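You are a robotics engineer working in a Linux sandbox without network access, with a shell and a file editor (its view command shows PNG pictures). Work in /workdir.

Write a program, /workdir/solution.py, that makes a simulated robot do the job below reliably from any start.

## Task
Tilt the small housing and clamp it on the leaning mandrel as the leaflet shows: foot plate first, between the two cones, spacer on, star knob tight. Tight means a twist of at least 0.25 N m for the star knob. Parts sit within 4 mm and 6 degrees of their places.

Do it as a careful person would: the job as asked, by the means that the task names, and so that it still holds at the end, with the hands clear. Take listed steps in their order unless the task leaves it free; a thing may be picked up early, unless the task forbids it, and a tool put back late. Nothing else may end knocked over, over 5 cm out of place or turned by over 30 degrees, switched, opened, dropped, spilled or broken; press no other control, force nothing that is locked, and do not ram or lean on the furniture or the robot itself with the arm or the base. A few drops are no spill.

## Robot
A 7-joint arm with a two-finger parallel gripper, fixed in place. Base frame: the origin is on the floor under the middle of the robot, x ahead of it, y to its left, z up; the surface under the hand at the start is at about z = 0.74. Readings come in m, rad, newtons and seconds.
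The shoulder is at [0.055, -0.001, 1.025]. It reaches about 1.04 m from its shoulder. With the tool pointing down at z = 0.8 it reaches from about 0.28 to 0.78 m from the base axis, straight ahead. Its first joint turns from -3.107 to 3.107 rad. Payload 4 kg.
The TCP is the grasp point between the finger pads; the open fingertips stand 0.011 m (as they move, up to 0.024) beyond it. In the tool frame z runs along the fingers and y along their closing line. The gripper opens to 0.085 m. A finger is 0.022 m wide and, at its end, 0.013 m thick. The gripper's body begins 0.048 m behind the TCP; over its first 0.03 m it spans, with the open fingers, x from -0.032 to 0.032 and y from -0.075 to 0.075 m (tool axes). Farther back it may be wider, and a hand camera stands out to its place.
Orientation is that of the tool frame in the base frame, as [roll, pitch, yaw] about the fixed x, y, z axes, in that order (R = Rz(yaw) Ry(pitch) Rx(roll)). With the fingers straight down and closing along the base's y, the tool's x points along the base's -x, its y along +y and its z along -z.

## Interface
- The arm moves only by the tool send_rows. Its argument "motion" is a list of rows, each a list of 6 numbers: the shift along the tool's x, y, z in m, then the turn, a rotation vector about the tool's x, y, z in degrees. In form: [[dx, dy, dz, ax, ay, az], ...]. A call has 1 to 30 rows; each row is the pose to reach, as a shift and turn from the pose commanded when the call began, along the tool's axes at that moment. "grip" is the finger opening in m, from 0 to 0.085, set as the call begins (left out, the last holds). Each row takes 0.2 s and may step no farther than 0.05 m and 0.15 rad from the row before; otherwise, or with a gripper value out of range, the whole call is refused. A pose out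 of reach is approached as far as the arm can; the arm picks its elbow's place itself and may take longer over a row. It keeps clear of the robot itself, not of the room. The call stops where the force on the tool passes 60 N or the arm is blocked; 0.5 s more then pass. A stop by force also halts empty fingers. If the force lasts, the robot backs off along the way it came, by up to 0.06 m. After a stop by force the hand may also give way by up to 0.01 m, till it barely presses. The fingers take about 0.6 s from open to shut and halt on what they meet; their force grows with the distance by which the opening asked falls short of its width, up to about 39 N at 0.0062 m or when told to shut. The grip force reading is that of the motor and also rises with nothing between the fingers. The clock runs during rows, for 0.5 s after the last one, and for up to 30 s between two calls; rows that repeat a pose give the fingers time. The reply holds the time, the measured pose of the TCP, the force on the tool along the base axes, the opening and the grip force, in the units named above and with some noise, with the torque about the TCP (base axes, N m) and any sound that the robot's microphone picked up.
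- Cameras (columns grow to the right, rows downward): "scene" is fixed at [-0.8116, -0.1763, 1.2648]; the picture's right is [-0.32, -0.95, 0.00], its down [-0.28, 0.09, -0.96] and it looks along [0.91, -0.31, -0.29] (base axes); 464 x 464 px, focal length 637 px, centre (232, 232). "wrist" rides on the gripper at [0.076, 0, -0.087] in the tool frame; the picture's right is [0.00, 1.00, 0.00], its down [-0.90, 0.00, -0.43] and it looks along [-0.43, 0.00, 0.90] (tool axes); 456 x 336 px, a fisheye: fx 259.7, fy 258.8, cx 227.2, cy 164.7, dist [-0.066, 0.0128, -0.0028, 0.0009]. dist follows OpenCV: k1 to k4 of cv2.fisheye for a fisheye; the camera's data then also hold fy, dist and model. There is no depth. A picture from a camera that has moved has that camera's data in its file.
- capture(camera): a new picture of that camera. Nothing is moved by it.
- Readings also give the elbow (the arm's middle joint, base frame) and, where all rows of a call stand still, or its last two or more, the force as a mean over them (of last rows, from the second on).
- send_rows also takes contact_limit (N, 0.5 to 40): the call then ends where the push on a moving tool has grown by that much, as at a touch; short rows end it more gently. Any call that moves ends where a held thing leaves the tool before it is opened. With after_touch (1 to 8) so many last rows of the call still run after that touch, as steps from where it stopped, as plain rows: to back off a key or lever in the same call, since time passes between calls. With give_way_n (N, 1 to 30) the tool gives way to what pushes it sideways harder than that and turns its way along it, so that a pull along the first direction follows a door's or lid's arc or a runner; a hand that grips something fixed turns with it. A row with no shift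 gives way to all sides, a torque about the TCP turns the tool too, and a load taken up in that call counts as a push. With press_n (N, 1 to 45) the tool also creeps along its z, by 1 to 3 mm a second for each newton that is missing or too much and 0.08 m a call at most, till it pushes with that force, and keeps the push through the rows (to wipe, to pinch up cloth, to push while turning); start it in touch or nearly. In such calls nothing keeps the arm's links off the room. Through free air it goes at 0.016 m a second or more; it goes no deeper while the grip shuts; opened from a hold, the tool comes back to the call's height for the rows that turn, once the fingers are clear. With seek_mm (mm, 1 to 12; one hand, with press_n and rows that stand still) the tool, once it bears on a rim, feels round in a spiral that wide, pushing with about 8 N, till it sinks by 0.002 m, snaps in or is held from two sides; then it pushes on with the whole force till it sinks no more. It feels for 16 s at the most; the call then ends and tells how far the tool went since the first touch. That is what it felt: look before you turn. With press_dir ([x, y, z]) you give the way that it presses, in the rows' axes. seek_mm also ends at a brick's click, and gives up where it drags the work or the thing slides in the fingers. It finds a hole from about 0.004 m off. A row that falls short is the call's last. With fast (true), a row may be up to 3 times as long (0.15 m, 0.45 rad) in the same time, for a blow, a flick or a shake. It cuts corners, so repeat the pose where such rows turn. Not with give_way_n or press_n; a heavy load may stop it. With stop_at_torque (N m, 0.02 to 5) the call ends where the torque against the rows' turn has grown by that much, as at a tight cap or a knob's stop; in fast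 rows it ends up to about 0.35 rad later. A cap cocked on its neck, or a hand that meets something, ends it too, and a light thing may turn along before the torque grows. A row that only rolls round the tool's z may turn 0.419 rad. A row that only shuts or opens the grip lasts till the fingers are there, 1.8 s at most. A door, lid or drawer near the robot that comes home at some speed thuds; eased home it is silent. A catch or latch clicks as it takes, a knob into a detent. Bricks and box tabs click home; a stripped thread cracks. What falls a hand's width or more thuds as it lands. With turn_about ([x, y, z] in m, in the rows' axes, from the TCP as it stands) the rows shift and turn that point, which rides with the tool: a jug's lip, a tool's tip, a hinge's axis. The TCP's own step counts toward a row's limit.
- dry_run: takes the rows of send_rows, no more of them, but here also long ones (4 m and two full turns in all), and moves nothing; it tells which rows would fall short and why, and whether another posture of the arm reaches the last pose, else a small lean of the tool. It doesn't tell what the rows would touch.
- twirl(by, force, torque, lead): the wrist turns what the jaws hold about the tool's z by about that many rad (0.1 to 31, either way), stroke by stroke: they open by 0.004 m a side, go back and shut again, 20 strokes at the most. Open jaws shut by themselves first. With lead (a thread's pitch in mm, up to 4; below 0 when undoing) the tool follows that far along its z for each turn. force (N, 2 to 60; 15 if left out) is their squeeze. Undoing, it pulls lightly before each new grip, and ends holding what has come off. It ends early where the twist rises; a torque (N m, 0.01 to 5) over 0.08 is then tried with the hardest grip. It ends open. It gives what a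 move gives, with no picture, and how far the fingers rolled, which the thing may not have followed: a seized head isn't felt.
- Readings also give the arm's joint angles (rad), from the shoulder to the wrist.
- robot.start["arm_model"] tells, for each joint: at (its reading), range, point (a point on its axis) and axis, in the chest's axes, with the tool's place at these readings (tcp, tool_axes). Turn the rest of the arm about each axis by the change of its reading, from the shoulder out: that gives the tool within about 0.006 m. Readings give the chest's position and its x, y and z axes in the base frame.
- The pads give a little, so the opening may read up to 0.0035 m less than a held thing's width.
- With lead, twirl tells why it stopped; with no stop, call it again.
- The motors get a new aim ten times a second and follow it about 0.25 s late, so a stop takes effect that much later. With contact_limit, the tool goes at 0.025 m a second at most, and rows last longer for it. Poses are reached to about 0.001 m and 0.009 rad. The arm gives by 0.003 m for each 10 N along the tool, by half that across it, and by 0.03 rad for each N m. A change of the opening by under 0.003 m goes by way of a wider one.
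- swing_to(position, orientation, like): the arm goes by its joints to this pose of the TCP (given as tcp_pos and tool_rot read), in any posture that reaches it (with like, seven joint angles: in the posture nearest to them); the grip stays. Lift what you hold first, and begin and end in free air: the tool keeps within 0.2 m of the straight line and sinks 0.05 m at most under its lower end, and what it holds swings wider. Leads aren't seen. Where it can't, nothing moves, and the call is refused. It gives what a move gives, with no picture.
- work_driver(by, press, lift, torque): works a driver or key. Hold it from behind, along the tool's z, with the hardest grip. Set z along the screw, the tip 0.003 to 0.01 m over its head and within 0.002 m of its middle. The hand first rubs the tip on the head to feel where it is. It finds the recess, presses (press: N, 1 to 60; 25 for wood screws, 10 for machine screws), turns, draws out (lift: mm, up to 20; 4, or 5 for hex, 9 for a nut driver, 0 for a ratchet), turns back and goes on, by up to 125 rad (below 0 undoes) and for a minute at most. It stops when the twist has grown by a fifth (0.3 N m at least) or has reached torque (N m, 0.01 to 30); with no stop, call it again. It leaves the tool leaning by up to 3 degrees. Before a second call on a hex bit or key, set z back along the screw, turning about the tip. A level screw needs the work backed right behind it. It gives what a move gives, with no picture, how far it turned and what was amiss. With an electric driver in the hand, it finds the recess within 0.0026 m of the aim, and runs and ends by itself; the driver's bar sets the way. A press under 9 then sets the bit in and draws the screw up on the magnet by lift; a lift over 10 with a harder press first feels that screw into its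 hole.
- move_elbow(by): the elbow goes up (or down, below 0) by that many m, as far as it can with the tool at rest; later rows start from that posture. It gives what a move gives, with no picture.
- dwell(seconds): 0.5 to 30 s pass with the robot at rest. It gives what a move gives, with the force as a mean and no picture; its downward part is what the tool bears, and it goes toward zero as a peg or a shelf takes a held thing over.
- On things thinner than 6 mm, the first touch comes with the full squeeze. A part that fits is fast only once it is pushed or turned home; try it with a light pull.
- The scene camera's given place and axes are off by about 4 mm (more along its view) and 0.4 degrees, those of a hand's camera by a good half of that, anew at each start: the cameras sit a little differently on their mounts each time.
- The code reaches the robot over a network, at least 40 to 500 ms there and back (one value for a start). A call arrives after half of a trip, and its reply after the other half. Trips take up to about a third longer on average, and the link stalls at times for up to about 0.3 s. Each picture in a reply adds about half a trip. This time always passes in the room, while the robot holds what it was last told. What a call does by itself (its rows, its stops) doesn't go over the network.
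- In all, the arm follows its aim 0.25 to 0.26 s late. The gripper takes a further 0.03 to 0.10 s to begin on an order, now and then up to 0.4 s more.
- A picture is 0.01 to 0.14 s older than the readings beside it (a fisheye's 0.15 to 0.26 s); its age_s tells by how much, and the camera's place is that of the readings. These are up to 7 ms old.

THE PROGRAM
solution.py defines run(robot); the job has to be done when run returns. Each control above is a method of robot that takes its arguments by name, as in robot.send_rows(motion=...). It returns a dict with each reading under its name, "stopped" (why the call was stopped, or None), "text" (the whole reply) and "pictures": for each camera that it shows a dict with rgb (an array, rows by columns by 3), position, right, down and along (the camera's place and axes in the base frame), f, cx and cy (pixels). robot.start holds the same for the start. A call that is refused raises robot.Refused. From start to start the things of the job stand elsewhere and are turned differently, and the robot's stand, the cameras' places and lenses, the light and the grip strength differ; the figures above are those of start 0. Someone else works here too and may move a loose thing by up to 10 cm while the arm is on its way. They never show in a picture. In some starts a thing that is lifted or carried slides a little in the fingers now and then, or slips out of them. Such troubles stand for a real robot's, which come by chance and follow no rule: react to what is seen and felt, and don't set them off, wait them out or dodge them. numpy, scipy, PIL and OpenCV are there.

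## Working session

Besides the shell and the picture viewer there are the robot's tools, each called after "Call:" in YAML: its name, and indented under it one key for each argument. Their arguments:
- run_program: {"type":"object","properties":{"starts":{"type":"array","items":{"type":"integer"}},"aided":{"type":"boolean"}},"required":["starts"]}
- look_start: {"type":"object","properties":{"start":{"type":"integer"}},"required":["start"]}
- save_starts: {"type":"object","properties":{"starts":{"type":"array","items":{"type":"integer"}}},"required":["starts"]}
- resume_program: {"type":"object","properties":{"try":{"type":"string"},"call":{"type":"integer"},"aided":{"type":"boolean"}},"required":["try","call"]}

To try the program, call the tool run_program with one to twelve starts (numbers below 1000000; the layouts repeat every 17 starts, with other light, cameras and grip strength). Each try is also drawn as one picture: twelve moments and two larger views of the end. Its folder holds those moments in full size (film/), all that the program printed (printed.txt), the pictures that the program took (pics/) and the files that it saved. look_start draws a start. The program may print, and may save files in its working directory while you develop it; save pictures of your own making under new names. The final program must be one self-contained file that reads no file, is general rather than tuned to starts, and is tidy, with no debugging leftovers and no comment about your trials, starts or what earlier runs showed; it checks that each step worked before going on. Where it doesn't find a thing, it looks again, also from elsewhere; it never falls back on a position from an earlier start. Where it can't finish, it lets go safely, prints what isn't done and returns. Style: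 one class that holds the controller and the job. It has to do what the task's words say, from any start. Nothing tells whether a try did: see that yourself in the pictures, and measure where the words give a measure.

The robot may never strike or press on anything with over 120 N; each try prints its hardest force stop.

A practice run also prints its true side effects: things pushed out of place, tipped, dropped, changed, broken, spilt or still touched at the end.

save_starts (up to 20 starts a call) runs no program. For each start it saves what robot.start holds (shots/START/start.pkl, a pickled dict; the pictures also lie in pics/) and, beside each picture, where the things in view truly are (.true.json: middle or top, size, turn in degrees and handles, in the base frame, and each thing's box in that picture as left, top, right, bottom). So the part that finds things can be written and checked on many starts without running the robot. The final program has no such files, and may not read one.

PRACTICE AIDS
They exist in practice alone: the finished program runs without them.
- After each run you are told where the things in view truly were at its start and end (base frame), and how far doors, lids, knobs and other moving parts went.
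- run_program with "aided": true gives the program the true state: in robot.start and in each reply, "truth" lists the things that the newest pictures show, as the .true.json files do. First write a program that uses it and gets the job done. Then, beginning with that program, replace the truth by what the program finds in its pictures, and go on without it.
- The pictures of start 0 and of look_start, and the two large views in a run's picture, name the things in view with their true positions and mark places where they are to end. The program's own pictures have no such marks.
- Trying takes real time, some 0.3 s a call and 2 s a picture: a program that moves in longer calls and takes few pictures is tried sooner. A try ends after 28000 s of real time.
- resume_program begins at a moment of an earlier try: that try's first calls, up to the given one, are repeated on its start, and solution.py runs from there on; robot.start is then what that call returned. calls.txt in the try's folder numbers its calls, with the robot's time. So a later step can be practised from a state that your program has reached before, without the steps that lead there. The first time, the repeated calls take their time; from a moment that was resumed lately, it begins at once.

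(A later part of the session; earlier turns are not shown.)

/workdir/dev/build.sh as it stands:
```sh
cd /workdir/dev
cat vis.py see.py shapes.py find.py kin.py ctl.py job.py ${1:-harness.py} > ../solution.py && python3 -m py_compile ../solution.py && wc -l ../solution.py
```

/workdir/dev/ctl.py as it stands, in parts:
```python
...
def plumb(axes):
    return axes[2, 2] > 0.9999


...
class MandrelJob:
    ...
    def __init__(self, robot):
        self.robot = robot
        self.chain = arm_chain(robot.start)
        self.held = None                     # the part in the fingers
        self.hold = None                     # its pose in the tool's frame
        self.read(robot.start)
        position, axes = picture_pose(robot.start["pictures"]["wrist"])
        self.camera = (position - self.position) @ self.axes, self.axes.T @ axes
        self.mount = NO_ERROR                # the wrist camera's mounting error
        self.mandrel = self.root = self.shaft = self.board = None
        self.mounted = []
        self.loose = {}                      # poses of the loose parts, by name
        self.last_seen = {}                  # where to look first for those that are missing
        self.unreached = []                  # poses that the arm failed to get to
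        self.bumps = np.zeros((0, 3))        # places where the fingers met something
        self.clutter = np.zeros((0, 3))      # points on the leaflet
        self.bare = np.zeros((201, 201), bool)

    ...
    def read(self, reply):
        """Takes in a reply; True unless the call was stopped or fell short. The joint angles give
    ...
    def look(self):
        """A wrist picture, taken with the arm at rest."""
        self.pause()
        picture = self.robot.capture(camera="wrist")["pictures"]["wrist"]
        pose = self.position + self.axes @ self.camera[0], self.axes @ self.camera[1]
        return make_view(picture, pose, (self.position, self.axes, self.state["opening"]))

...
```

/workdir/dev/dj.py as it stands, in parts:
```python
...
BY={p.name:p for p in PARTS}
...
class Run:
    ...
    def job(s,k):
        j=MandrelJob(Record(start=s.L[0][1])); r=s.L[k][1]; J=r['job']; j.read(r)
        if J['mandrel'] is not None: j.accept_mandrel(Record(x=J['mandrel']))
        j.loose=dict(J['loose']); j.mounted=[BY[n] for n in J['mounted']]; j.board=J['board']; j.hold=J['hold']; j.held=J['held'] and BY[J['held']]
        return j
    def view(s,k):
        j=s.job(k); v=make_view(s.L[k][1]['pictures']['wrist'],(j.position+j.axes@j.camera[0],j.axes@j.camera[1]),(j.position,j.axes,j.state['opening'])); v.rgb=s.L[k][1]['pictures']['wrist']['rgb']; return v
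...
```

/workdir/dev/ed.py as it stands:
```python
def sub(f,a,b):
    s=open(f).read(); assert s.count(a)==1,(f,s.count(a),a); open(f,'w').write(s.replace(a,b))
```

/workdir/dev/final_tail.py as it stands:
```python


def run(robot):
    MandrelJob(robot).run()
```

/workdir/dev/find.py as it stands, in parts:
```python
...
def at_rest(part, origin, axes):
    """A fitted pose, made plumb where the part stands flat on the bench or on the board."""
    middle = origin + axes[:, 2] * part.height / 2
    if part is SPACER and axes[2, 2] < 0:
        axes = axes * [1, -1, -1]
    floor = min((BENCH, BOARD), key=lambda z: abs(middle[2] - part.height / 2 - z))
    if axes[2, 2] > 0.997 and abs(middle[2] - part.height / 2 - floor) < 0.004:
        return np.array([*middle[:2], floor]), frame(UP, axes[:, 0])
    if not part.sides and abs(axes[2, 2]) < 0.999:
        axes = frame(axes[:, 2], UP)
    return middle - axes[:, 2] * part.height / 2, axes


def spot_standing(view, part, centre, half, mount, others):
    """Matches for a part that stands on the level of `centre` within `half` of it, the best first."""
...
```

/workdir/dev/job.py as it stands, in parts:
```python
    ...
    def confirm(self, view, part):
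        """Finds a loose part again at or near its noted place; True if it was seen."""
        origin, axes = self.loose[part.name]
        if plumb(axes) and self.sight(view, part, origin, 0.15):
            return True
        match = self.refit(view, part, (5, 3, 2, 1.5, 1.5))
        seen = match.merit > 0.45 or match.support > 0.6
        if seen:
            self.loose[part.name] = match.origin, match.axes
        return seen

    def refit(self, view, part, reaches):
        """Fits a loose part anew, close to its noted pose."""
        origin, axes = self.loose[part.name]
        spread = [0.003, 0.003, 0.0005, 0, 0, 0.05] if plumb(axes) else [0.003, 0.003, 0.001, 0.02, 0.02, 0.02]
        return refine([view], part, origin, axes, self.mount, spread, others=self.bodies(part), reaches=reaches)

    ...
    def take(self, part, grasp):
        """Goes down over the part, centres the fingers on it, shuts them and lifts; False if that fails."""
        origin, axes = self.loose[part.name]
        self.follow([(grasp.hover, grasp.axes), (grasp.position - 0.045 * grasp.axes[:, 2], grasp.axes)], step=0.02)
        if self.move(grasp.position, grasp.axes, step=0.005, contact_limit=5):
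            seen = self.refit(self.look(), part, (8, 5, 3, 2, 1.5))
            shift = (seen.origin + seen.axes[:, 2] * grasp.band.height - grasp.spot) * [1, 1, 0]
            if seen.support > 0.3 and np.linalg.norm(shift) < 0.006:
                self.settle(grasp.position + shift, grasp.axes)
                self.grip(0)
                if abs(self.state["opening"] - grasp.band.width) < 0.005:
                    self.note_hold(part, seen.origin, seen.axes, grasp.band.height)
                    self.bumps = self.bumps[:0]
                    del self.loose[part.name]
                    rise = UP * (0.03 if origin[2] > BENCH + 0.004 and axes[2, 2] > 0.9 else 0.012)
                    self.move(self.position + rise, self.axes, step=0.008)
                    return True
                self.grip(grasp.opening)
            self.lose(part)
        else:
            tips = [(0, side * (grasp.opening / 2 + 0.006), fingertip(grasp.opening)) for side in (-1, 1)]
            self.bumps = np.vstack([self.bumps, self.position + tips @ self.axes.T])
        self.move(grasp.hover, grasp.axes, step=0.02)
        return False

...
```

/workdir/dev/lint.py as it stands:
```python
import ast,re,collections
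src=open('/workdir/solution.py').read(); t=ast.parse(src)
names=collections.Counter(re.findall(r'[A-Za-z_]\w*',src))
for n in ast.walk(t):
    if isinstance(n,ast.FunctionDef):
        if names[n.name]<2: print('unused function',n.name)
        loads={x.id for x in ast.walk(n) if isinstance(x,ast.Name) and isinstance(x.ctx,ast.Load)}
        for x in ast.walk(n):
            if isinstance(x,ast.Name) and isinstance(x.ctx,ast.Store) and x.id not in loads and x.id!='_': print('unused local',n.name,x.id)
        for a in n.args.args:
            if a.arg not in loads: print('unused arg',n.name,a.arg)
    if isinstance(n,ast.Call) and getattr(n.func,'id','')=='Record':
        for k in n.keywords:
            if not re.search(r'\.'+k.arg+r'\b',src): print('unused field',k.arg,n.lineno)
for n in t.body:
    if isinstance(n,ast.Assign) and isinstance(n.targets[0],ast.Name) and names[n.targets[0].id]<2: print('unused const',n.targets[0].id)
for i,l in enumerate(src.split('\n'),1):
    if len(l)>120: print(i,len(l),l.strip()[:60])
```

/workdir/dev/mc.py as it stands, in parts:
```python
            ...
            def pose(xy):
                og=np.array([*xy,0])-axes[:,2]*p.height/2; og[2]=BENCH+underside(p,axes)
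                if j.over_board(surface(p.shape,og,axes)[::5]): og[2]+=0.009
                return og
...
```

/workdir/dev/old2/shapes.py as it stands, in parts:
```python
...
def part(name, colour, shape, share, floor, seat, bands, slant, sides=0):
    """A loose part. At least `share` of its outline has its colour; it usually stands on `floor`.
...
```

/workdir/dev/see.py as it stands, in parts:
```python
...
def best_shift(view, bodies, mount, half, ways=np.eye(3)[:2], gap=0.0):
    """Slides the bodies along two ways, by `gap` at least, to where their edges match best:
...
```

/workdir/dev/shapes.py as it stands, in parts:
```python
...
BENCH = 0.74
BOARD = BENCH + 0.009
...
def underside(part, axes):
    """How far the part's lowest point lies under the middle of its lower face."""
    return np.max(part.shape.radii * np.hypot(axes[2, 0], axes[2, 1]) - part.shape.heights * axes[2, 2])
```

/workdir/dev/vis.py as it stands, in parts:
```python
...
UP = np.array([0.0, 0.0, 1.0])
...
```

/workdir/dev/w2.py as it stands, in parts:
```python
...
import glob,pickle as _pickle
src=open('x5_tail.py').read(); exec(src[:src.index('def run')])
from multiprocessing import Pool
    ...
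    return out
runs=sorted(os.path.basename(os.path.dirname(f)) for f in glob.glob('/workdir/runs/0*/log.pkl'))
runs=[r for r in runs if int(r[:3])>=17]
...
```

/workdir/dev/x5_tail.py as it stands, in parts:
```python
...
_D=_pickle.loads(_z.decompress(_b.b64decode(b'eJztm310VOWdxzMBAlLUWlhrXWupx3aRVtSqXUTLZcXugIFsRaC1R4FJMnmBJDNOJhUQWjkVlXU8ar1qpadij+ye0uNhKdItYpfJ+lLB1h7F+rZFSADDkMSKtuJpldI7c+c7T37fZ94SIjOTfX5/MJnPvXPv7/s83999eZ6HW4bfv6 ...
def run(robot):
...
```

```bash
cd /workdir/dev; cat > e5.py <<'E'
from ed import sub
sub('find.py','''    """A fitted pose, made plumb where the part stands flat on the bench or on the board."""''',
'''    """A fitted pose, made to touch the bench or the board where it nearly does, and plumb where the part stands."""''')
sub('find.py','''    return middle - axes[:, 2] * part.height / 2, axes


def spot_standing''','''    origin = middle - axes[:, 2] * part.height / 2
    gap = min((origin[2] - underside(part, axes) - z for z in (BENCH, BOARD)), key=abs)
    return origin - UP * gap * (abs(gap) < 0.004), axes


def spot_standing''')
sub('job.py','''        match = self.refit(view, part, (5, 3, 2, 1.5, 1.5))
        seen =''','''        shifts = [0.0] if plumb(axes) else [0.0, best_shift(view, [(part.shape, origin, axes)], self.mount, 0.01)[1]]
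        match = max((self.refit(view, part, origin + shift, axes, (5, 3, 2, 1.5, 1.5)) for shift in shifts),
                    key=lambda match: match.merit)
        seen =''')
sub('job.py','''    def refit(self, view, part, reaches):
        """Fits a loose part anew, close to its noted pose."""
        origin, axes = self.loose[part.name]
''','''    def refit(self, view, part, origin, axes, reaches):
        """Fits a loose part anew, close to this pose."""
''')
sub('job.py','''self.refit(self.look(), part, (8, 5, 3, 2, 1.5))''','''self.refit(self.look(), part, origin, axes, (8, 5, 3, 2, 1.5))''')
E
python3 e5.py; grep -n "refit" job.py ctl.py mc.py harness.py; sh build.sh final_tail.py; python3 lint.py
cat > w3.py <<'E'
from dj import *
import glob,pickle as _pickle
src=open('x5_tail.py').read(); exec(src[:src.index('def run')])
# confirm() on every logged hover view, for all loose parts, also those out of view
from multiprocessing import Pool
def one(run):
    out=[]
    R=Run(run)
    if run.startswith('028'): R.L[0]=('start',_D['start'])
    if 'wrist' not in R.L[0][1].get('pictures',{}): return out
    for k,(w,r) in enumerate(R.L):
        if k==0 or not w.startswith('fetch') or not r.get('job'): continue
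        for name,(o,a) in r['job']['loose'].items():
            if plumb(a): continue
            j=R.job(k); v=R.view(k); p=BY[name]
            for n,(o2,a2) in list(j.loose.items()):
                if not plumb(a2): j.loose[n]=at_rest(BY[n],o2,a2)
            ok=j.confirm(v,p)
            far=np.linalg.norm(o-j.position)
            if not ok or far>0.25: out.append((run,k,name,ok,round(far,2),((j.loose[name][0]-o)*1e3).round(1)))
            # a pose behind the camera must not crash
            j.loose[name]=(o*[-1,-1,1],a); j.confirm(v,p)
    return out
runs=sorted(os.path.basename(os.path.dirname(f)) for f in glob.glob('/workdir/runs/0*/log.pkl'))
runs=[r for r in runs if int(r[:3])>=17]
with Pool(2) as P:
    for o in P.map(one,runs):
        for l in o: print(l)
E
time python3 w3.py
```

```text
job.py:93:        match = max((self.refit(view, part, origin + shift, axes, (5, 3, 2, 1.5, 1.5)) for shift in shifts),
job.py:100:    def refit(self, view, part, origin, axes, reaches):
job.py:297:            seen = self.refit(self.look(), part, origin, axes, (8, 5, 3, 2, 1.5))
1590 ../solution.py
unused function __init__
('019_start22', 33, 'housing', np.False_, np.float64(0.16), array([0., 0., 0.]))
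('028_start500007', 1, 'white cone', np.False_, np.float64(0.13), array([0., 0., 0.]))
real	0m4.897s
user	0m7.772s
sys	0m1.182s
```

```bash
cd /workdir/dev; sh build.sh; cat v3.py
```

```text
1656 ../solution.py
from dj import *
import glob,re
for d in sorted(glob.glob('/workdir/runs/'+sys.argv[1]+'_*')):
    C=pickle.load(open(d+'/calls.pkl','rb')); T=[c for c in C if c[2]=='twirl']
    seats=[re.sub(r'.*SEAT (\w)\w* ?[a-z]* ([-\d.]+|None)( merit ([\d.]+) skew (-?\d+))?.*',lambda m:m[1]+m[2]+('/%s°'%m[5] if m[1]=='h' else ''),l.strip()) for l in open(d+'/full.txt') if 'SEAT' in l]
    F=max(np.linalg.norm(c[4]['contact_force']) for c in C)
    print(d[-8:],' '.join(seats),'| rolled',[round(c[4]['fingers rolled']) for c in T],'Fmax %.0f'%F, T and (T[-1][4]['stopped'] or '')[:110])
```

Call:
run_program:
  starts: [600001,600002,600003,600004,600005,600006,600007,600008,600009,600010,600011,600012]

```text
start 600001: the program ran to its end; ended at 539 s after 211 calls; force stops 0; side effects: none; picture: runs/029_start600001/film.png
truly, at the start (base frame, m): orange cone middle [0.551, 0.233, 0.776], turned -60.0 degrees; small housing middle [0.371, 0.354, 0.795], turned -41.0 degrees; white cone middle [0.592, 0.162, 0.766], turned -60.0 degrees; brass spacer middle [0.637, 0.086, 0.757], turned -60.0 degrees; star knob middle [0.751, 0.23, 0.754], turned 107.0 degrees
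truly, at the end (base frame, m): orange cone middle [0.444, 0.418, 0.862], turned 47.0 degrees; small housing middle [0.451, 0.39, 0.886], turned -76.0 degrees; white cone middle [0.461, 0.353, 0.918], turned 26.0 degrees; brass spacer middle [0.466, 0.335, 0.934], turned 35.0 degrees; star knob middle [0.47, 0.319, 0.949], turned 172.0 degrees; peg board middle [0.594, 0.16, 0.757], turned -60.0 degrees
Done: the housing is clamped on the mandrel and the star knob is tight.
cpu 13

start 600002: the program ran to its end; ended at 514 s after 205 calls; force stops 0; side effects: none; picture: runs/029_start600002/film.png
truly, at the start (base frame, m): orange cone middle [0.409, 0.201, 0.776], turned -53.0 degrees; small housing middle [0.134, 0.533, 0.795], turned -15.0 degrees; white cone middle [0.458, 0.135, 0.766], turned -53.0 degrees; brass spacer middle [0.529, 0.079, 0.757], turned -106.0 degrees; star knob middle [0.579, 0.328, 0.754], turned 10.0 degrees; peg board middle [0.46, 0.133, 0.757], turned -53.0 degrees
truly, at the end (base frame, m): orange cone middle [0.338, 0.454, 0.862], turned 57.0 degrees; small housing middle [0.345, 0.425, 0.886], turned -165.0 degrees; white cone middle [0.355, 0.388, 0.918], turned 30.0 degrees; brass spacer middle [0.36, 0.37, 0.935], turned -18.0 degrees; star knob middle [0.364, 0.354, 0.949], turned 39.0 degrees; leaflet middle [0.661, 0.519, 0.873], turned -50.0 degrees; peg board middle [0.46, 0.133, 0.757], turned -53.0 degrees
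Done: the housing is clamped on the mandrel and the star knob is tight.
cpu 14

start 600003: the program ran to its end; ended at 514 s after 198 calls; force stops 0; side effects: none; picture: runs/029_start600003/film.png
truly, at the start (base frame, m): orange cone middle [0.436, 0.29, 0.776], turned -38.0 degrees; small housing middle [0.277, 0.461, 0.795], turned 73.0 degrees; white cone middle [0.5, 0.239, 0.766], turned -38.0 degrees; brass spacer middle [0.57, 0.185, 0.757], turned -38.0 degrees; star knob middle [0.669, 0.22, 0.754], turned -44.0 degrees; peg board middle [0.503, 0.237, 0.757], turned -38.0 degrees
truly, at the end (base frame, m): orange cone middle [0.444, 0.489, 0.862], turned 59.0 degrees; small housing middle [0.451, 0.46, 0.886], turned 15.0 degrees; white cone middle [0.461, 0.424, 0.918], turned 29.0 degrees; brass spacer middle [0.466, 0.405, 0.935], turned 25.0 degrees; star knob middle [0.47, 0.389, 0.949], turned 17.0 degrees; peg board middle [0.503, 0.237, 0.757], turned -38.0 degrees; leaflet middle [0.744, 0.561, 0.873], turned -53.0 degrees
Done: the housing is clamped on the mandrel and the star knob is tight.
cpu 16

start 600004: the program ran to its end; ended at 580 s after 189 calls; force stops 0; side effects: none; picture: runs/029_start600004/film.png
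truly, at the start (base frame, m): orange cone middle [0.405, 0.296, 0.776], turned -32.0 degrees; small housing middle [0.198, 0.49, 0.795], turned 110.0 degrees; white cone middle [0.474, 0.253, 0.766], turned -32.0 degrees; brass spacer middle [0.549, 0.207, 0.757], turned -32.0 degrees; star knob middle [0.601, 0.366, 0.754], turned 12.0 degrees; peg board middle [0.477, 0.252, 0.757], turned -32.0 degrees
truly, at the end (base frame, m): orange cone middle [0.408, 0.524, 0.862], turned 46.0 degrees; small housing middle [0.416, 0.496, 0.886], turned 15.0 degrees; white cone middle [0.426, 0.459, 0.918], turned 34.0 degrees; brass spacer middle [0.43, 0.441, 0.934], turned 47.0 degrees; star knob middle [0.435, 0.425, 0.949], turned 32.0 degrees; peg board middle [0.477, 0.251, 0.757], turned -31.0 degrees
Done: the housing is clamped on the mandrel and the star knob is tight.
cpu 13

start 600005: the program ran to its end; ended at 894 s after 378 calls; force stops 0; side effects: none; picture: runs/029_start600005/film.png
truly, at the start (base frame, m): orange cone middle [0.327, 0.323, 0.776], turned -51.0 degrees; small housing middle [0.142, 0.618, 0.795], turned -15.0 degrees; white cone middle [0.379, 0.26, 0.766], turned -51.0 degrees; brass spacer middle [0.434, 0.192, 0.757], turned -51.0 degrees; star knob middle [0.487, 0.304, 0.754], turned -100.0 degrees; peg board middle [0.38, 0.257, 0.757], turned -51.0 degrees
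truly, at the end (base frame, m): orange cone middle [0.302, 0.56, 0.862], turned -25.0 degrees; small housing middle [0.31, 0.531, 0.886], turned -72.0 degrees; white cone middle [0.32, 0.495, 0.918], turned 22.0 degrees; brass spacer middle [0.325, 0.476, 0.934], turned 30.0 degrees; star knob middle [0.329, 0.46, 0.949], turned -19.0 degrees; leaflet middle [0.537, 0.685, 0.873], turned -53.0 degrees; peg board middle [0.379, 0.256, 0.757], turned -51.0 degrees
Trouble: the housing slipped out of the fingers.
Trouble: the star knob slipped out of the fingers.
Trouble: the star knob slipped out of the fingers.
Done: the housing is clamped on the mandrel and the star knob is tight.
cpu 53

start 600006: the program ran to its end; ended at 571 s after 193 calls; force stops 0; side effects: none; picture: runs/029_start600006/film.png
truly, at the start (base frame, m): orange cone middle [0.439, 0.299, 0.776], turned -60.0 degrees; small housing middle [0.17, 0.675, 0.795], turned 19.0 degrees; white cone middle [0.481, 0.228, 0.766], turned -60.0 degrees; brass spacer middle [0.527, 0.18, 0.757], turned 71.0 degrees; star knob middle [0.688, 0.316, 0.754], turned -76.0 degrees; peg board middle [0.482, 0.225, 0.757], turned -60.0 degrees
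truly, at the end (base frame, m): orange cone middle [0.373, 0.489, 0.862], turned 48.0 degrees; small housing middle [0.381, 0.46, 0.886], turned -75.0 degrees; white cone middle [0.391, 0.424, 0.918], turned 34.0 degrees; brass spacer middle [0.395, 0.405, 0.934], turned 96.0 degrees; star knob middle [0.4, 0.389, 0.949], turned -4.0 degrees; peg board middle [0.482, 0.225, 0.757], turned -60.0 degrees
Done: the housing is clamped on the mandrel and the star knob is tight.
cpu 12

start 600007: the program ran to its end; ended at 624 s after 244 calls; force stops 0; side effects: none; picture: runs/029_start600007/film.png
truly, at the start (base frame, m): orange cone middle [0.475, 0.261, 0.776], turned -50.0 degrees; small housing middle [0.246, 0.398, 0.795], turned 12.0 degrees; white cone middle [0.527, 0.198, 0.766], turned -50.0 degrees; brass spacer middle [0.564, 0.147, 0.757], turned -21.0 degrees; star knob middle [0.585, 0.385, 0.754], turned -49.0 degrees
truly, at the end (base frame, m): orange cone middle [0.373, 0.489, 0.862], turned 36.0 degrees; small housing middle [0.381, 0.461, 0.886], turned -72.0 degrees; white cone middle [0.39, 0.424, 0.918], turned 56.0 degrees; brass spacer middle [0.395, 0.405, 0.935], turned 132.0 degrees; star knob middle [0.4, 0.39, 0.949], turned 17.0 degrees; leaflet middle [0.662, 0.544, 0.873], turned -41.0 degrees; peg board middle [0.528, 0.195, 0.757], turned -50.0 degrees
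Done: the housing is clamped on the mandrel and the star knob is tight.
cpu 31

start 600008: the program ran to its end; ended at 592 s after 219 calls; force stops 0; side effects: none; picture: runs/029_start600008/film.png
truly, at the start (base frame, m): orange cone middle [0.424, -0.168, 0.776], turned -82.0 degrees; small housing middle [0.529, 0.397, 0.795], turned -150.0 degrees; white cone middle [0.436, -0.249, 0.766], turned -82.0 degrees; brass spacer middle [0.46, -0.316, 0.757], turned 16.0 degrees; star knob middle [0.669, -0.226, 0.754], turned 6.0 degrees; peg board middle [0.436, -0.252, 0.757], turned -82.0 degrees
truly, at the end (base frame, m): small housing middle [0.495, 0.106, 0.886], turned 149.0 degrees; white cone middle [0.476, 0.073, 0.918], turned -1.0 degrees; brass spacer middle [0.466, 0.057, 0.935], turned -176.0 degrees; star knob middle [0.458, 0.043, 0.949], turned -1.0 degrees; leaflet middle [0.733, 0.08, 0.873], turned -98.0 degrees; peg board middle [0.436, -0.252, 0.757], turned -82.0 degrees
Done: the housing is clamped on the mandrel and the star knob is tight.
cpu 15

start 600009: the program ran to its end; ended at 521 s after 190 calls; force stops 0; side effects: none; picture: runs/029_start600009/film.png
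truly, at the start (base frame, m): orange cone middle [0.559, -0.121, 0.776], turned -107.0 degrees; small housing middle [0.524, 0.11, 0.795], turned -130.0 degrees; white cone middle [0.535, -0.2, 0.766], turned -107.0 degrees; brass spacer middle [0.51, -0.284, 0.757], turned -107.0 degrees; star knob middle [0.705, -0.289, 0.754], turned -73.0 degrees
truly, at the end (base frame, m): orange cone middle [0.66, 0.082, 0.862], turned -67.0 degrees; small housing middle [0.645, 0.056, 0.886], turned 151.0 degrees; white cone middle [0.626, 0.023, 0.918], turned -32.0 degrees; brass spacer middle [0.616, 0.007, 0.935], turned -21.0 degrees; star knob middle [0.608, -0.007, 0.949], turned -27.0 degrees; leaflet middle [0.915, -0.075, 0.873], turned -105.0 degrees; peg board middle [0.534, -0.203, 0.757], turned -107.0 degrees
Done: the housing is clamped on the mandrel and the star knob is tight.
cpu 13

start 600010: the program ran to its end; ended at 650 s after 274 calls; force stops 0; side effects: none; picture: runs/029_start600010/film.png
truly, at the start (base frame, m): orange cone middle [0.37, 0.33, 0.776], turned -56.0 degrees; small housing middle [0.284, 0.397, 0.795], turned -42.0 degrees; white cone middle [0.417, 0.262, 0.766], turned -56.0 degrees; brass spacer middle [0.466, 0.19, 0.757], turned -56.0 degrees; star knob middle [0.555, 0.309, 0.754], turned -23.0 degrees
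truly, at the end (base frame, m): orange cone middle [0.302, 0.489, 0.862], turned 33.0 degrees; small housing middle [0.31, 0.46, 0.886], turned 110.0 degrees; white cone middle [0.32, 0.424, 0.918], turned 20.0 degrees; brass spacer middle [0.324, 0.405, 0.934], turned 47.0 degrees; star knob middle [0.329, 0.389, 0.949], turned 17.0 degrees; peg board middle [0.418, 0.258, 0.757], turned -55.0 degrees; leaflet middle [0.594, 0.603, 0.873], turned -25.0 degrees
Trouble: the white cone slipped out of the fingers.
Trouble: the spacer slipped out of the fingers.
Trouble: the spacer slipped out of the fingers.
Done: the housing is clamped on the mandrel and the star knob is tight.
cpu 23

start 600011: the program ran to its end; ended at 553 s after 189 calls; force stops 0; side effects: none; picture: runs/029_start600011/film.png
truly, at the start (base frame, m): orange cone middle [0.344, 0.343, 0.776], turned -48.0 degrees; small housing middle [0.257, 0.524, 0.795], turned 29.0 degrees; white cone middle [0.399, 0.282, 0.766], turned -48.0 degrees; brass spacer middle [0.458, 0.216, 0.757], turned -48.0 degrees; star knob middle [0.571, 0.41, 0.754], turned -50.0 degrees; peg board middle [0.401, 0.28, 0.757], turned -48.0 degrees
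truly, at the end (base frame, m): orange cone middle [0.373, 0.56, 0.862], turned -27.0 degrees; small housing middle [0.381, 0.531, 0.886], turned 16.0 degrees; white cone middle [0.391, 0.495, 0.918], turned 24.0 degrees; brass spacer middle [0.395, 0.476, 0.935], turned 24.0 degrees; star knob middle [0.4, 0.46, 0.949], turned -7.0 degrees; peg board middle [0.401, 0.28, 0.757], turned -48.0 degrees
Done: the housing is clamped on the mandrel and the star knob is tight.
cpu 13

start 600012: the program ran to its end; ended at 678 s after 228 calls; force stops 0; side effects: none; picture: runs/029_start600012/film.png
truly, at the start (base frame, m): orange cone middle [0.552, 0.293, 0.776], turned -52.0 degrees; small housing middle [0.194, 0.53, 0.795], turned -51.0 degrees; white cone middle [0.603, 0.228, 0.766], turned -52.0 degrees; brass spacer middle [0.658, 0.159, 0.757], turned -52.0 degrees; star knob middle [0.649, 0.373, 0.754], turned -48.0 degrees
truly, at the end (base frame, m): orange cone middle [0.408, 0.524, 0.862], turned 39.0 degrees; small housing middle [0.416, 0.496, 0.886], turned -72.0 degrees; white cone middle [0.426, 0.459, 0.918], turned 31.0 degrees; brass spacer middle [0.431, 0.441, 0.935], turned 28.0 degrees; star knob middle [0.435, 0.425, 0.949], turned -9.0 degrees; leaflet middle [0.688, 0.644, 0.873], turned -34.0 degrees
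Done: the housing is clamped on the mandrel and the star knob is tight.
cpu 26
```

```bash
cd /workdir/dev; python3 v3.py 029; grep -v '^    #' /workdir/runs/029_start600007/full.txt | cut -c1-150 | head -70; grep -v '^    #' /workdir/runs/029_start600012/full.txt | cut -c1-150 | head -30
```

```text
rt600001 o1.8 h12.2/-0° w99.6 s134.0 s158.8 s150.0 | rolled [15, 15, 4] Fmax 9 the twist at the wrist rose to the torque asked for
rt600002 o2.6 h12.5/0° w100.5 s134.7 s159.4 s150.4 | rolled [15, 15, 4] Fmax 8 the twist at the wrist rose to the torque asked for
rt600003 o2.8 h12.3/1° w99.8 s133.7 s159.0 s150.8 | rolled [15, 15, 4] Fmax 6 the twist at the wrist rose to the torque asked for
rt600004 o4.1 h12.7/-1° w101.3 s134.6 s160.4 s150.6 | rolled [15, 15, 4] Fmax 8 the twist at the wrist rose to the torque asked for
rt600005 o2.3 h12.3/2° w100.4 s133.9 s159.7 s150.2 | rolled [15, 15, 4] Fmax 7 the twist at the wrist rose to the torque asked for
rt600006 o1.7 h10.9/-0° w100.3 s132.9 s158.7 s149.1 | rolled [15, 15, 4] Fmax 7 the twist at the wrist rose to the torque asked for
rt600007 o3.2 h13.8/5° h12.6/2° w100.9 s135.4 s160.1 s150.3 | rolled [15, 15, 4] Fmax 12 the twist at the wrist rose to the torque asked for
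rt600008 o3.5 h13.2/-2° w100.7 s134.8 s160.8 s150.5 | rolled [15, 15, 4] Fmax 7 the twist at the wrist rose to the torque asked for
rt600009 o2.0 h12.4/1° w100.1 s134.6 s159.3 s150.4 | rolled [15, 15, 4] Fmax 8 the twist at the wrist rose to the torque asked for
rt600010 o3.0 h12.9/4° w100.6 s134.9 s159.0 s150.5 | rolled [15, 15, 4] Fmax 8 the twist at the wrist rose to the torque asked for
rt600011 o2.7 h12.9/1° w101.2 s135.8 s160.0 s151.1 | rolled [15, 15, 4] Fmax 7 the twist at the wrist rose to the torque asked for
rt600012 o3.2 h13.3/2° w101.2 s135.1 s160.6 s151.3 | rolled [15, 15, 4] Fmax 13 the twist at the wrist rose to the torque asked for
16 t27 mandrel [367.2 511.2 843.6] [285.1  40. ] mount [-1.7  4.5  4.6 -2.7  1.5  4.6] ['orange cone', 'white cone', 'housing', 'spacer', 'star knob']
16 t27  plan orange cone [475.6 260.5 774. ] tilt 0 band 25 slant 0 lean -0 cost 0.04
22 t40  plan orange cone [474.  261.3 772.9] tilt 0 band 25 slant 0 lean -0 cost -0.11
28 t50  take True 0.043 30.6 [ 0.2  0.2 41.4]
31 t58  hold [ 0.5  0.  41.1] moved [ 0.1 -0.1 -0.3] [ 0.1  0.5 -0. ] 
37 t66  push 137.0 True 136.0 F [-2.4 -0.1 -0.9] q [ 0.  -1.1  2.2]
38 t69  push 92.0 True 93.9 F [-5.2 -1.4  0.3] q [-0.  -1.2  2.3]
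40 t76  push -1.0 True 2.2 F [-0.5  0.   8.2] q [ 0.4 -0.3  1. ]
47 t86 SEAT orange cone 3.2 merit 0.68 skew 0 None
47 t86  plan housing [246.5 398.1 838.7] tilt 0 band 99 slant -0 lean -0 cost 0.06
53 t94  plan housing [245.9 397.8 838.6] tilt 0 band 99 slant -0 lean 0 cost -0.09
58 t102  take False 0.0667 0.2 
68 t121  examine housing True tilt 0  None
68 t121  plan housing [276.4 358.1 839. ] tilt 0 band 99 slant 0 lean 0 cost 0.08
75 t147  plan housing [275.7 356.3 838.6] tilt 0 band 99 slant 0 lean -0 cost -0.07
84 t159  take True 0.0502 30.7 [ -0.1  -0.3 110.5]
87 t166  hold [ -0.7  -0.8 110.3] moved [ 0.2  0.1 -0.2] [ 0.3 -0.4 -0.2] 
93 t174  push 137.0 True 136.1 F [-1.4 -0.4 -1.3] q [ 0.3 -1.1  0.7]
96 t182  push 9.0 True 13.0 F [-0.4  1.2  6.5] q [ 0.2 -1.3  0.8]
105 t198 SEAT housing 13.8 merit 0.82 skew 5 None
119 t222  push 9.0 False 13.4 F [-0.1 -0.5  4.8] q [ 0.2 -1.3  0.8]
128 t238 SEAT housing 12.6 merit 0.87 skew 2 None
128 t238  plan white cone [526.8 198.4 776.1] tilt 0 band 28 slant -0 lean -0 cost 0.04
133 t250  plan white cone [526.5 198.1 775.8] tilt 0 band 28 slant -0 lean -0 cost -0.11
143 t264  take True 0.0556 30.5 [-0.6 -0.  38.2]
147 t273  hold [-1.1 -0.1 37.9] moved [-0.2 -0.1 -0.4] [ 0.  -0.6  0. ] 
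149 t277  push 137.0 True 137.2 F [-1.3  0.4  0.5] q [-0.3 -1.   2.1]
150 t280  push 97.0 True 98.8 F [-1.4  4.5  6. ] q [-0.3 -1.   2.2]
156 t290 SEAT white cone 100.9 merit 0.83 skew 0 None
156 t290  plan spacer [563.5 147.  758. ] tilt 0 band 10 slant -0 lean -0 cost 0.16
162 t303  plan spacer [564.  147.1 757.7] tilt 0 band 10 slant -0 lean 0 cost 0.02
170 t314  take True 0.0294 30.0 [-0.4  0.  27.5]
174 t324  hold [-0.9 -0.2 28.6] moved [-0.2 -0.2  1.2] [ 0.  -1.9  0. ] 
179 t331  push 142.0 True 142.9 F [-0.1  0.2  0.5] q [-0.6 -0.8  2.1]
180 t332  push 131.0 True 131.7 F [-2.6  2.9  7.3] q [-0.6 -0.9  2.1]
186 t342 SEAT spacer 135.4 merit 0.96 skew 0 None
186 t342  plan star knob [584.2 385.7 759.7] tilt 0 band 21 slant -0 lean -0 cost 0.02
191 t352  plan star knob [585.4 384.8 759.7] tilt 0 band 21 slant 0 lean 0 cost -0.13
197 t361  take True 0.0481 30.7 [-0.2  0.  31.5]
200 t368  hold [-0.3 -0.  31.1] moved [-0.6 -0.1 -0.4] [-0.1  1.1 -0.3] 
208 t395  seek 158.7
221 t425 SEAT star knob 160.1 merit 0.89 skew -42 None
243 t623 SEAT star knob 150.3 merit 0.91 skew -41 None
Done: the housing is clamped on the mandrel and the star knob is tight.
cpu 31
16 t34 mandrel [401.3 547.7 842.9] [285.16  39.98] mount [ 0.6 -0.1 -3.1 -0.2  1.4 -4.1] ['orange cone', 'white cone', 'housing', 'spacer', 'star knob
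16 t34  plan orange cone [552.9 296.6 774.1] tilt 0 band 25 slant 0 lean 0 cost 0.07
22 t49  plan orange cone [548.9 292.9 773.3] tilt 0 band 25 slant -0 lean -0 cost -0.09
28 t61  take True 0.0427 34.9 [ 1.8 -0.1 39.6]
31 t69  hold [ 0.2  0.6 41.8] moved [-1.9  0.6  2.2] [-0.1  0.6  0.1] 
34 t76  push 137.0 True 137.8 F [ 0.2  0.6 -0.9] q [-0.6 -0.7  1.8]
35 t79  push 92.0 True 92.4 F [-6.3  2.   1.4] q [-0.6 -0.7  1.9]
37 t87  push -1.0 True 1.3 F [-3.2  2.5  7.9] q [ 0.  -0.   0.8]
44 t99 SEAT orange cone 3.2 merit 0.69 skew 0 None
44 t99  plan housing [194.1 530.1 838.6] tilt 0 band 99 slant 0 lean 0 cost 0.03
50 t111  plan housing [191.1 528.8 838.5] tilt 0 band 99 slant -0 lean 0 cost -0.12
55 t121  take False 0.0662 0.1 
65 t143  examine housing True tilt 0  None
65 t143  plan housing [163.5 481.  839. ] tilt 0 band 99 slant 0 lean 0 cost 0.02
71 t164  plan housing [161.3 480.4 839.1] tilt 0 band 99 slant -0 lean -0 cost -0.13
78 t176  take True 0.05 35.0 [ -1.5   0.1 110.5]
81 t184  hold [ -1.    0.5 113. ] moved [0.2 0.5 2.5] [ 0.1  0.2 -1.8] 
85 t193  push 137.0 True 137.0 F [-1.6  0.3 -2. ] q [ 0.2 -1.   0.5]
86 t199  push 9.0 True 11.1 F [-3.7  2.4  5.3] q [ 0.1 -1.2  0.6]
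95 t217 SEAT housing 13.3 merit 0.84 skew 2 None
95 t217  plan white cone [600.  229.5 775.7] tilt 0 band 28 slant 0 lean 0 cost 0.00
100 t230  plan white cone [600.5 228.7 774.7] tilt 0 band 28 slant 0 lean 0 cost -0.15
110 t249  take True 0.0551 34.6 [-1.5 -0.  38. ]
113 t257  hold [-2.   0.7 37.8] moved [-0.3  0.7 -0.1] [-0.1 -0.5 -0.1] 
119 t268  push 137.0 True 136.0 F [-3.2 -0.8 -0.7] q [-0.5 -0.8  2. ]
120 t270  push 97.0 True 100.7 F [-7.9  1.2  2.9] q [-0.5 -0.8  2. ]
126 t283 SEAT white cone 101.2 merit 0.90 skew 0 None
126 t283  plan spacer [656.2 160.8 758.4] tilt 0 band 10 slant 0 lean -0 cost 0.15
131 t295  plan spacer [655.5 158.1 758.4] tilt 0 band 10 slant 0 lean 0 cost -0.01
139 t310  take True 0.0297 34.4 [ 0.3 -0.  26.7]
```

View /workdir/runs/029_start600005/film.png

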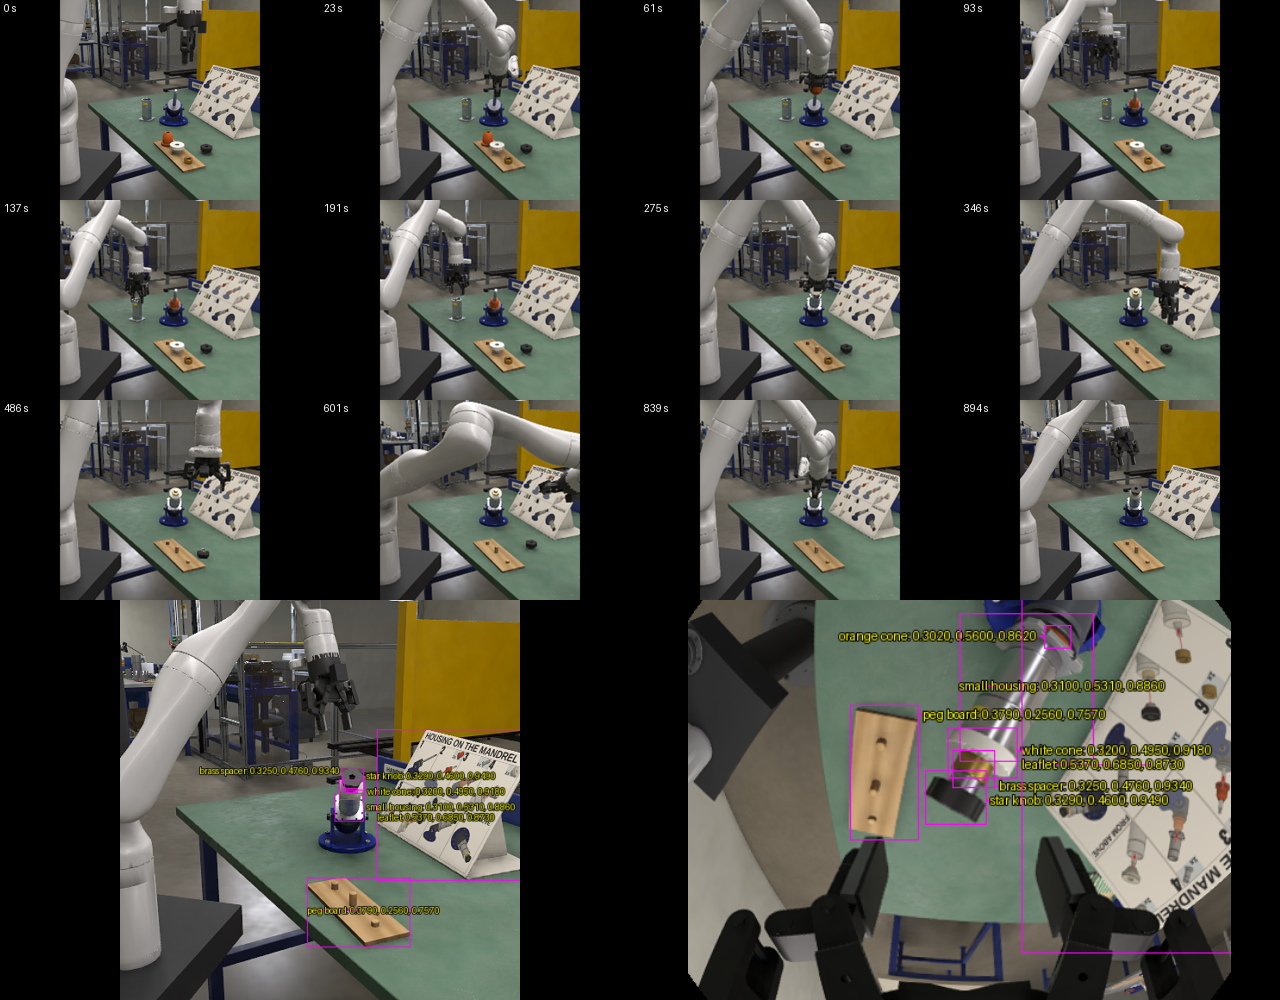

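```bash
cd /workdir/dev; sh build.sh final_tail.py; python3 lint.py; cp ../solution.py final_v2.py; cat kin.py; grep -n -i -E "truth|pickle|open\(|debug|trial|start [0-9]|earlier|TODO" ../solution.py; grep -n "print(" ../solution.py; awk 'length>120' ../solution.py | wc -l; md5sum ../solution.py
```

```text
1590 ../solution.py
unused function __init__


# ---------------------------------------------------------------------- kinematics and clearance

def arm_chain(start):
    """The arm's joints in the base frame, from the model that comes with the first reading."""
    model, chest, axes = start["arm_model"], np.array(start["chest position"]), np.array(start["chest axes"]).T
    return Record(at=np.array(model["at"]), range=np.array(model["range"]),
                  points=chest + np.array(model["point"]) @ axes.T, axes=unit(np.array(model["axis"]) @ axes.T),
                  tcp=chest + axes @ model["tcp"], tool=axes @ np.array(model["tool_axes"]).T)


def forward(chain, joints):
    """TCP, tool axes, and each joint's point and axis at these joint angles."""
    turned, shift, points, axes = np.eye(3), np.zeros(3), [], []
    for point, axis, own in zip(chain.points, chain.axes, turn(chain.axes * (joints - chain.at)[:, None])):
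        points.append(turned @ point + shift)
        axes.append(turned @ axis)
        turned = turned @ own
        shift = points[-1] - turned @ point
    return turned @ chain.tcp + shift, turned @ chain.tool, np.array(points), np.array(axes)


def inverse(chain, position, axes, joints):
    """Joint angles near the given ones that reach a pose, kept away from their limits; or None."""
    low, high = chain.range.T
    for _ in range(60):
        tcp, tool, points, hinges = forward(chain, joints)
        error = np.concatenate([position - tcp, 0.3 * rotvec(axes @ tool.T)])
        jacobian = np.vstack([np.cross(hinges, tcp - points).T, 0.3 * hinges.T])
        inverse_map = jacobian.T @ np.linalg.inv(jacobian @ jacobian.T + 1e-4 * np.eye(6))
        relief = np.maximum(low + 0.4 - joints, 0) - np.maximum(joints - high + 0.4, 0)
        relief[2] -= 0.1 * joints[2]
        relief -= inverse_map @ jacobian @ relief
        step = inverse_map @ error + 0.5 * relief
        if np.linalg.norm(error) < 5e-4 and np.abs(step).max() < 0.01:
            break
        joints = np.clip(joints + step / max(1.0, np.abs(step).max() / 0.35), low, high)
    return joints if np.linalg.norm(error) < 2e-3 else None
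1531:            print(f"Trouble: {trouble}.")
1570:                print(f"Trouble: {trouble}.")
1581:            print("Done: the housing is clamped on the mandrel and the star knob is tight.")
1584:            print(f"Stopped: {trouble}. Not fixed in place: {missing}.")
0
295d5615af121986f4c017898f09234c  ../solution.py
```

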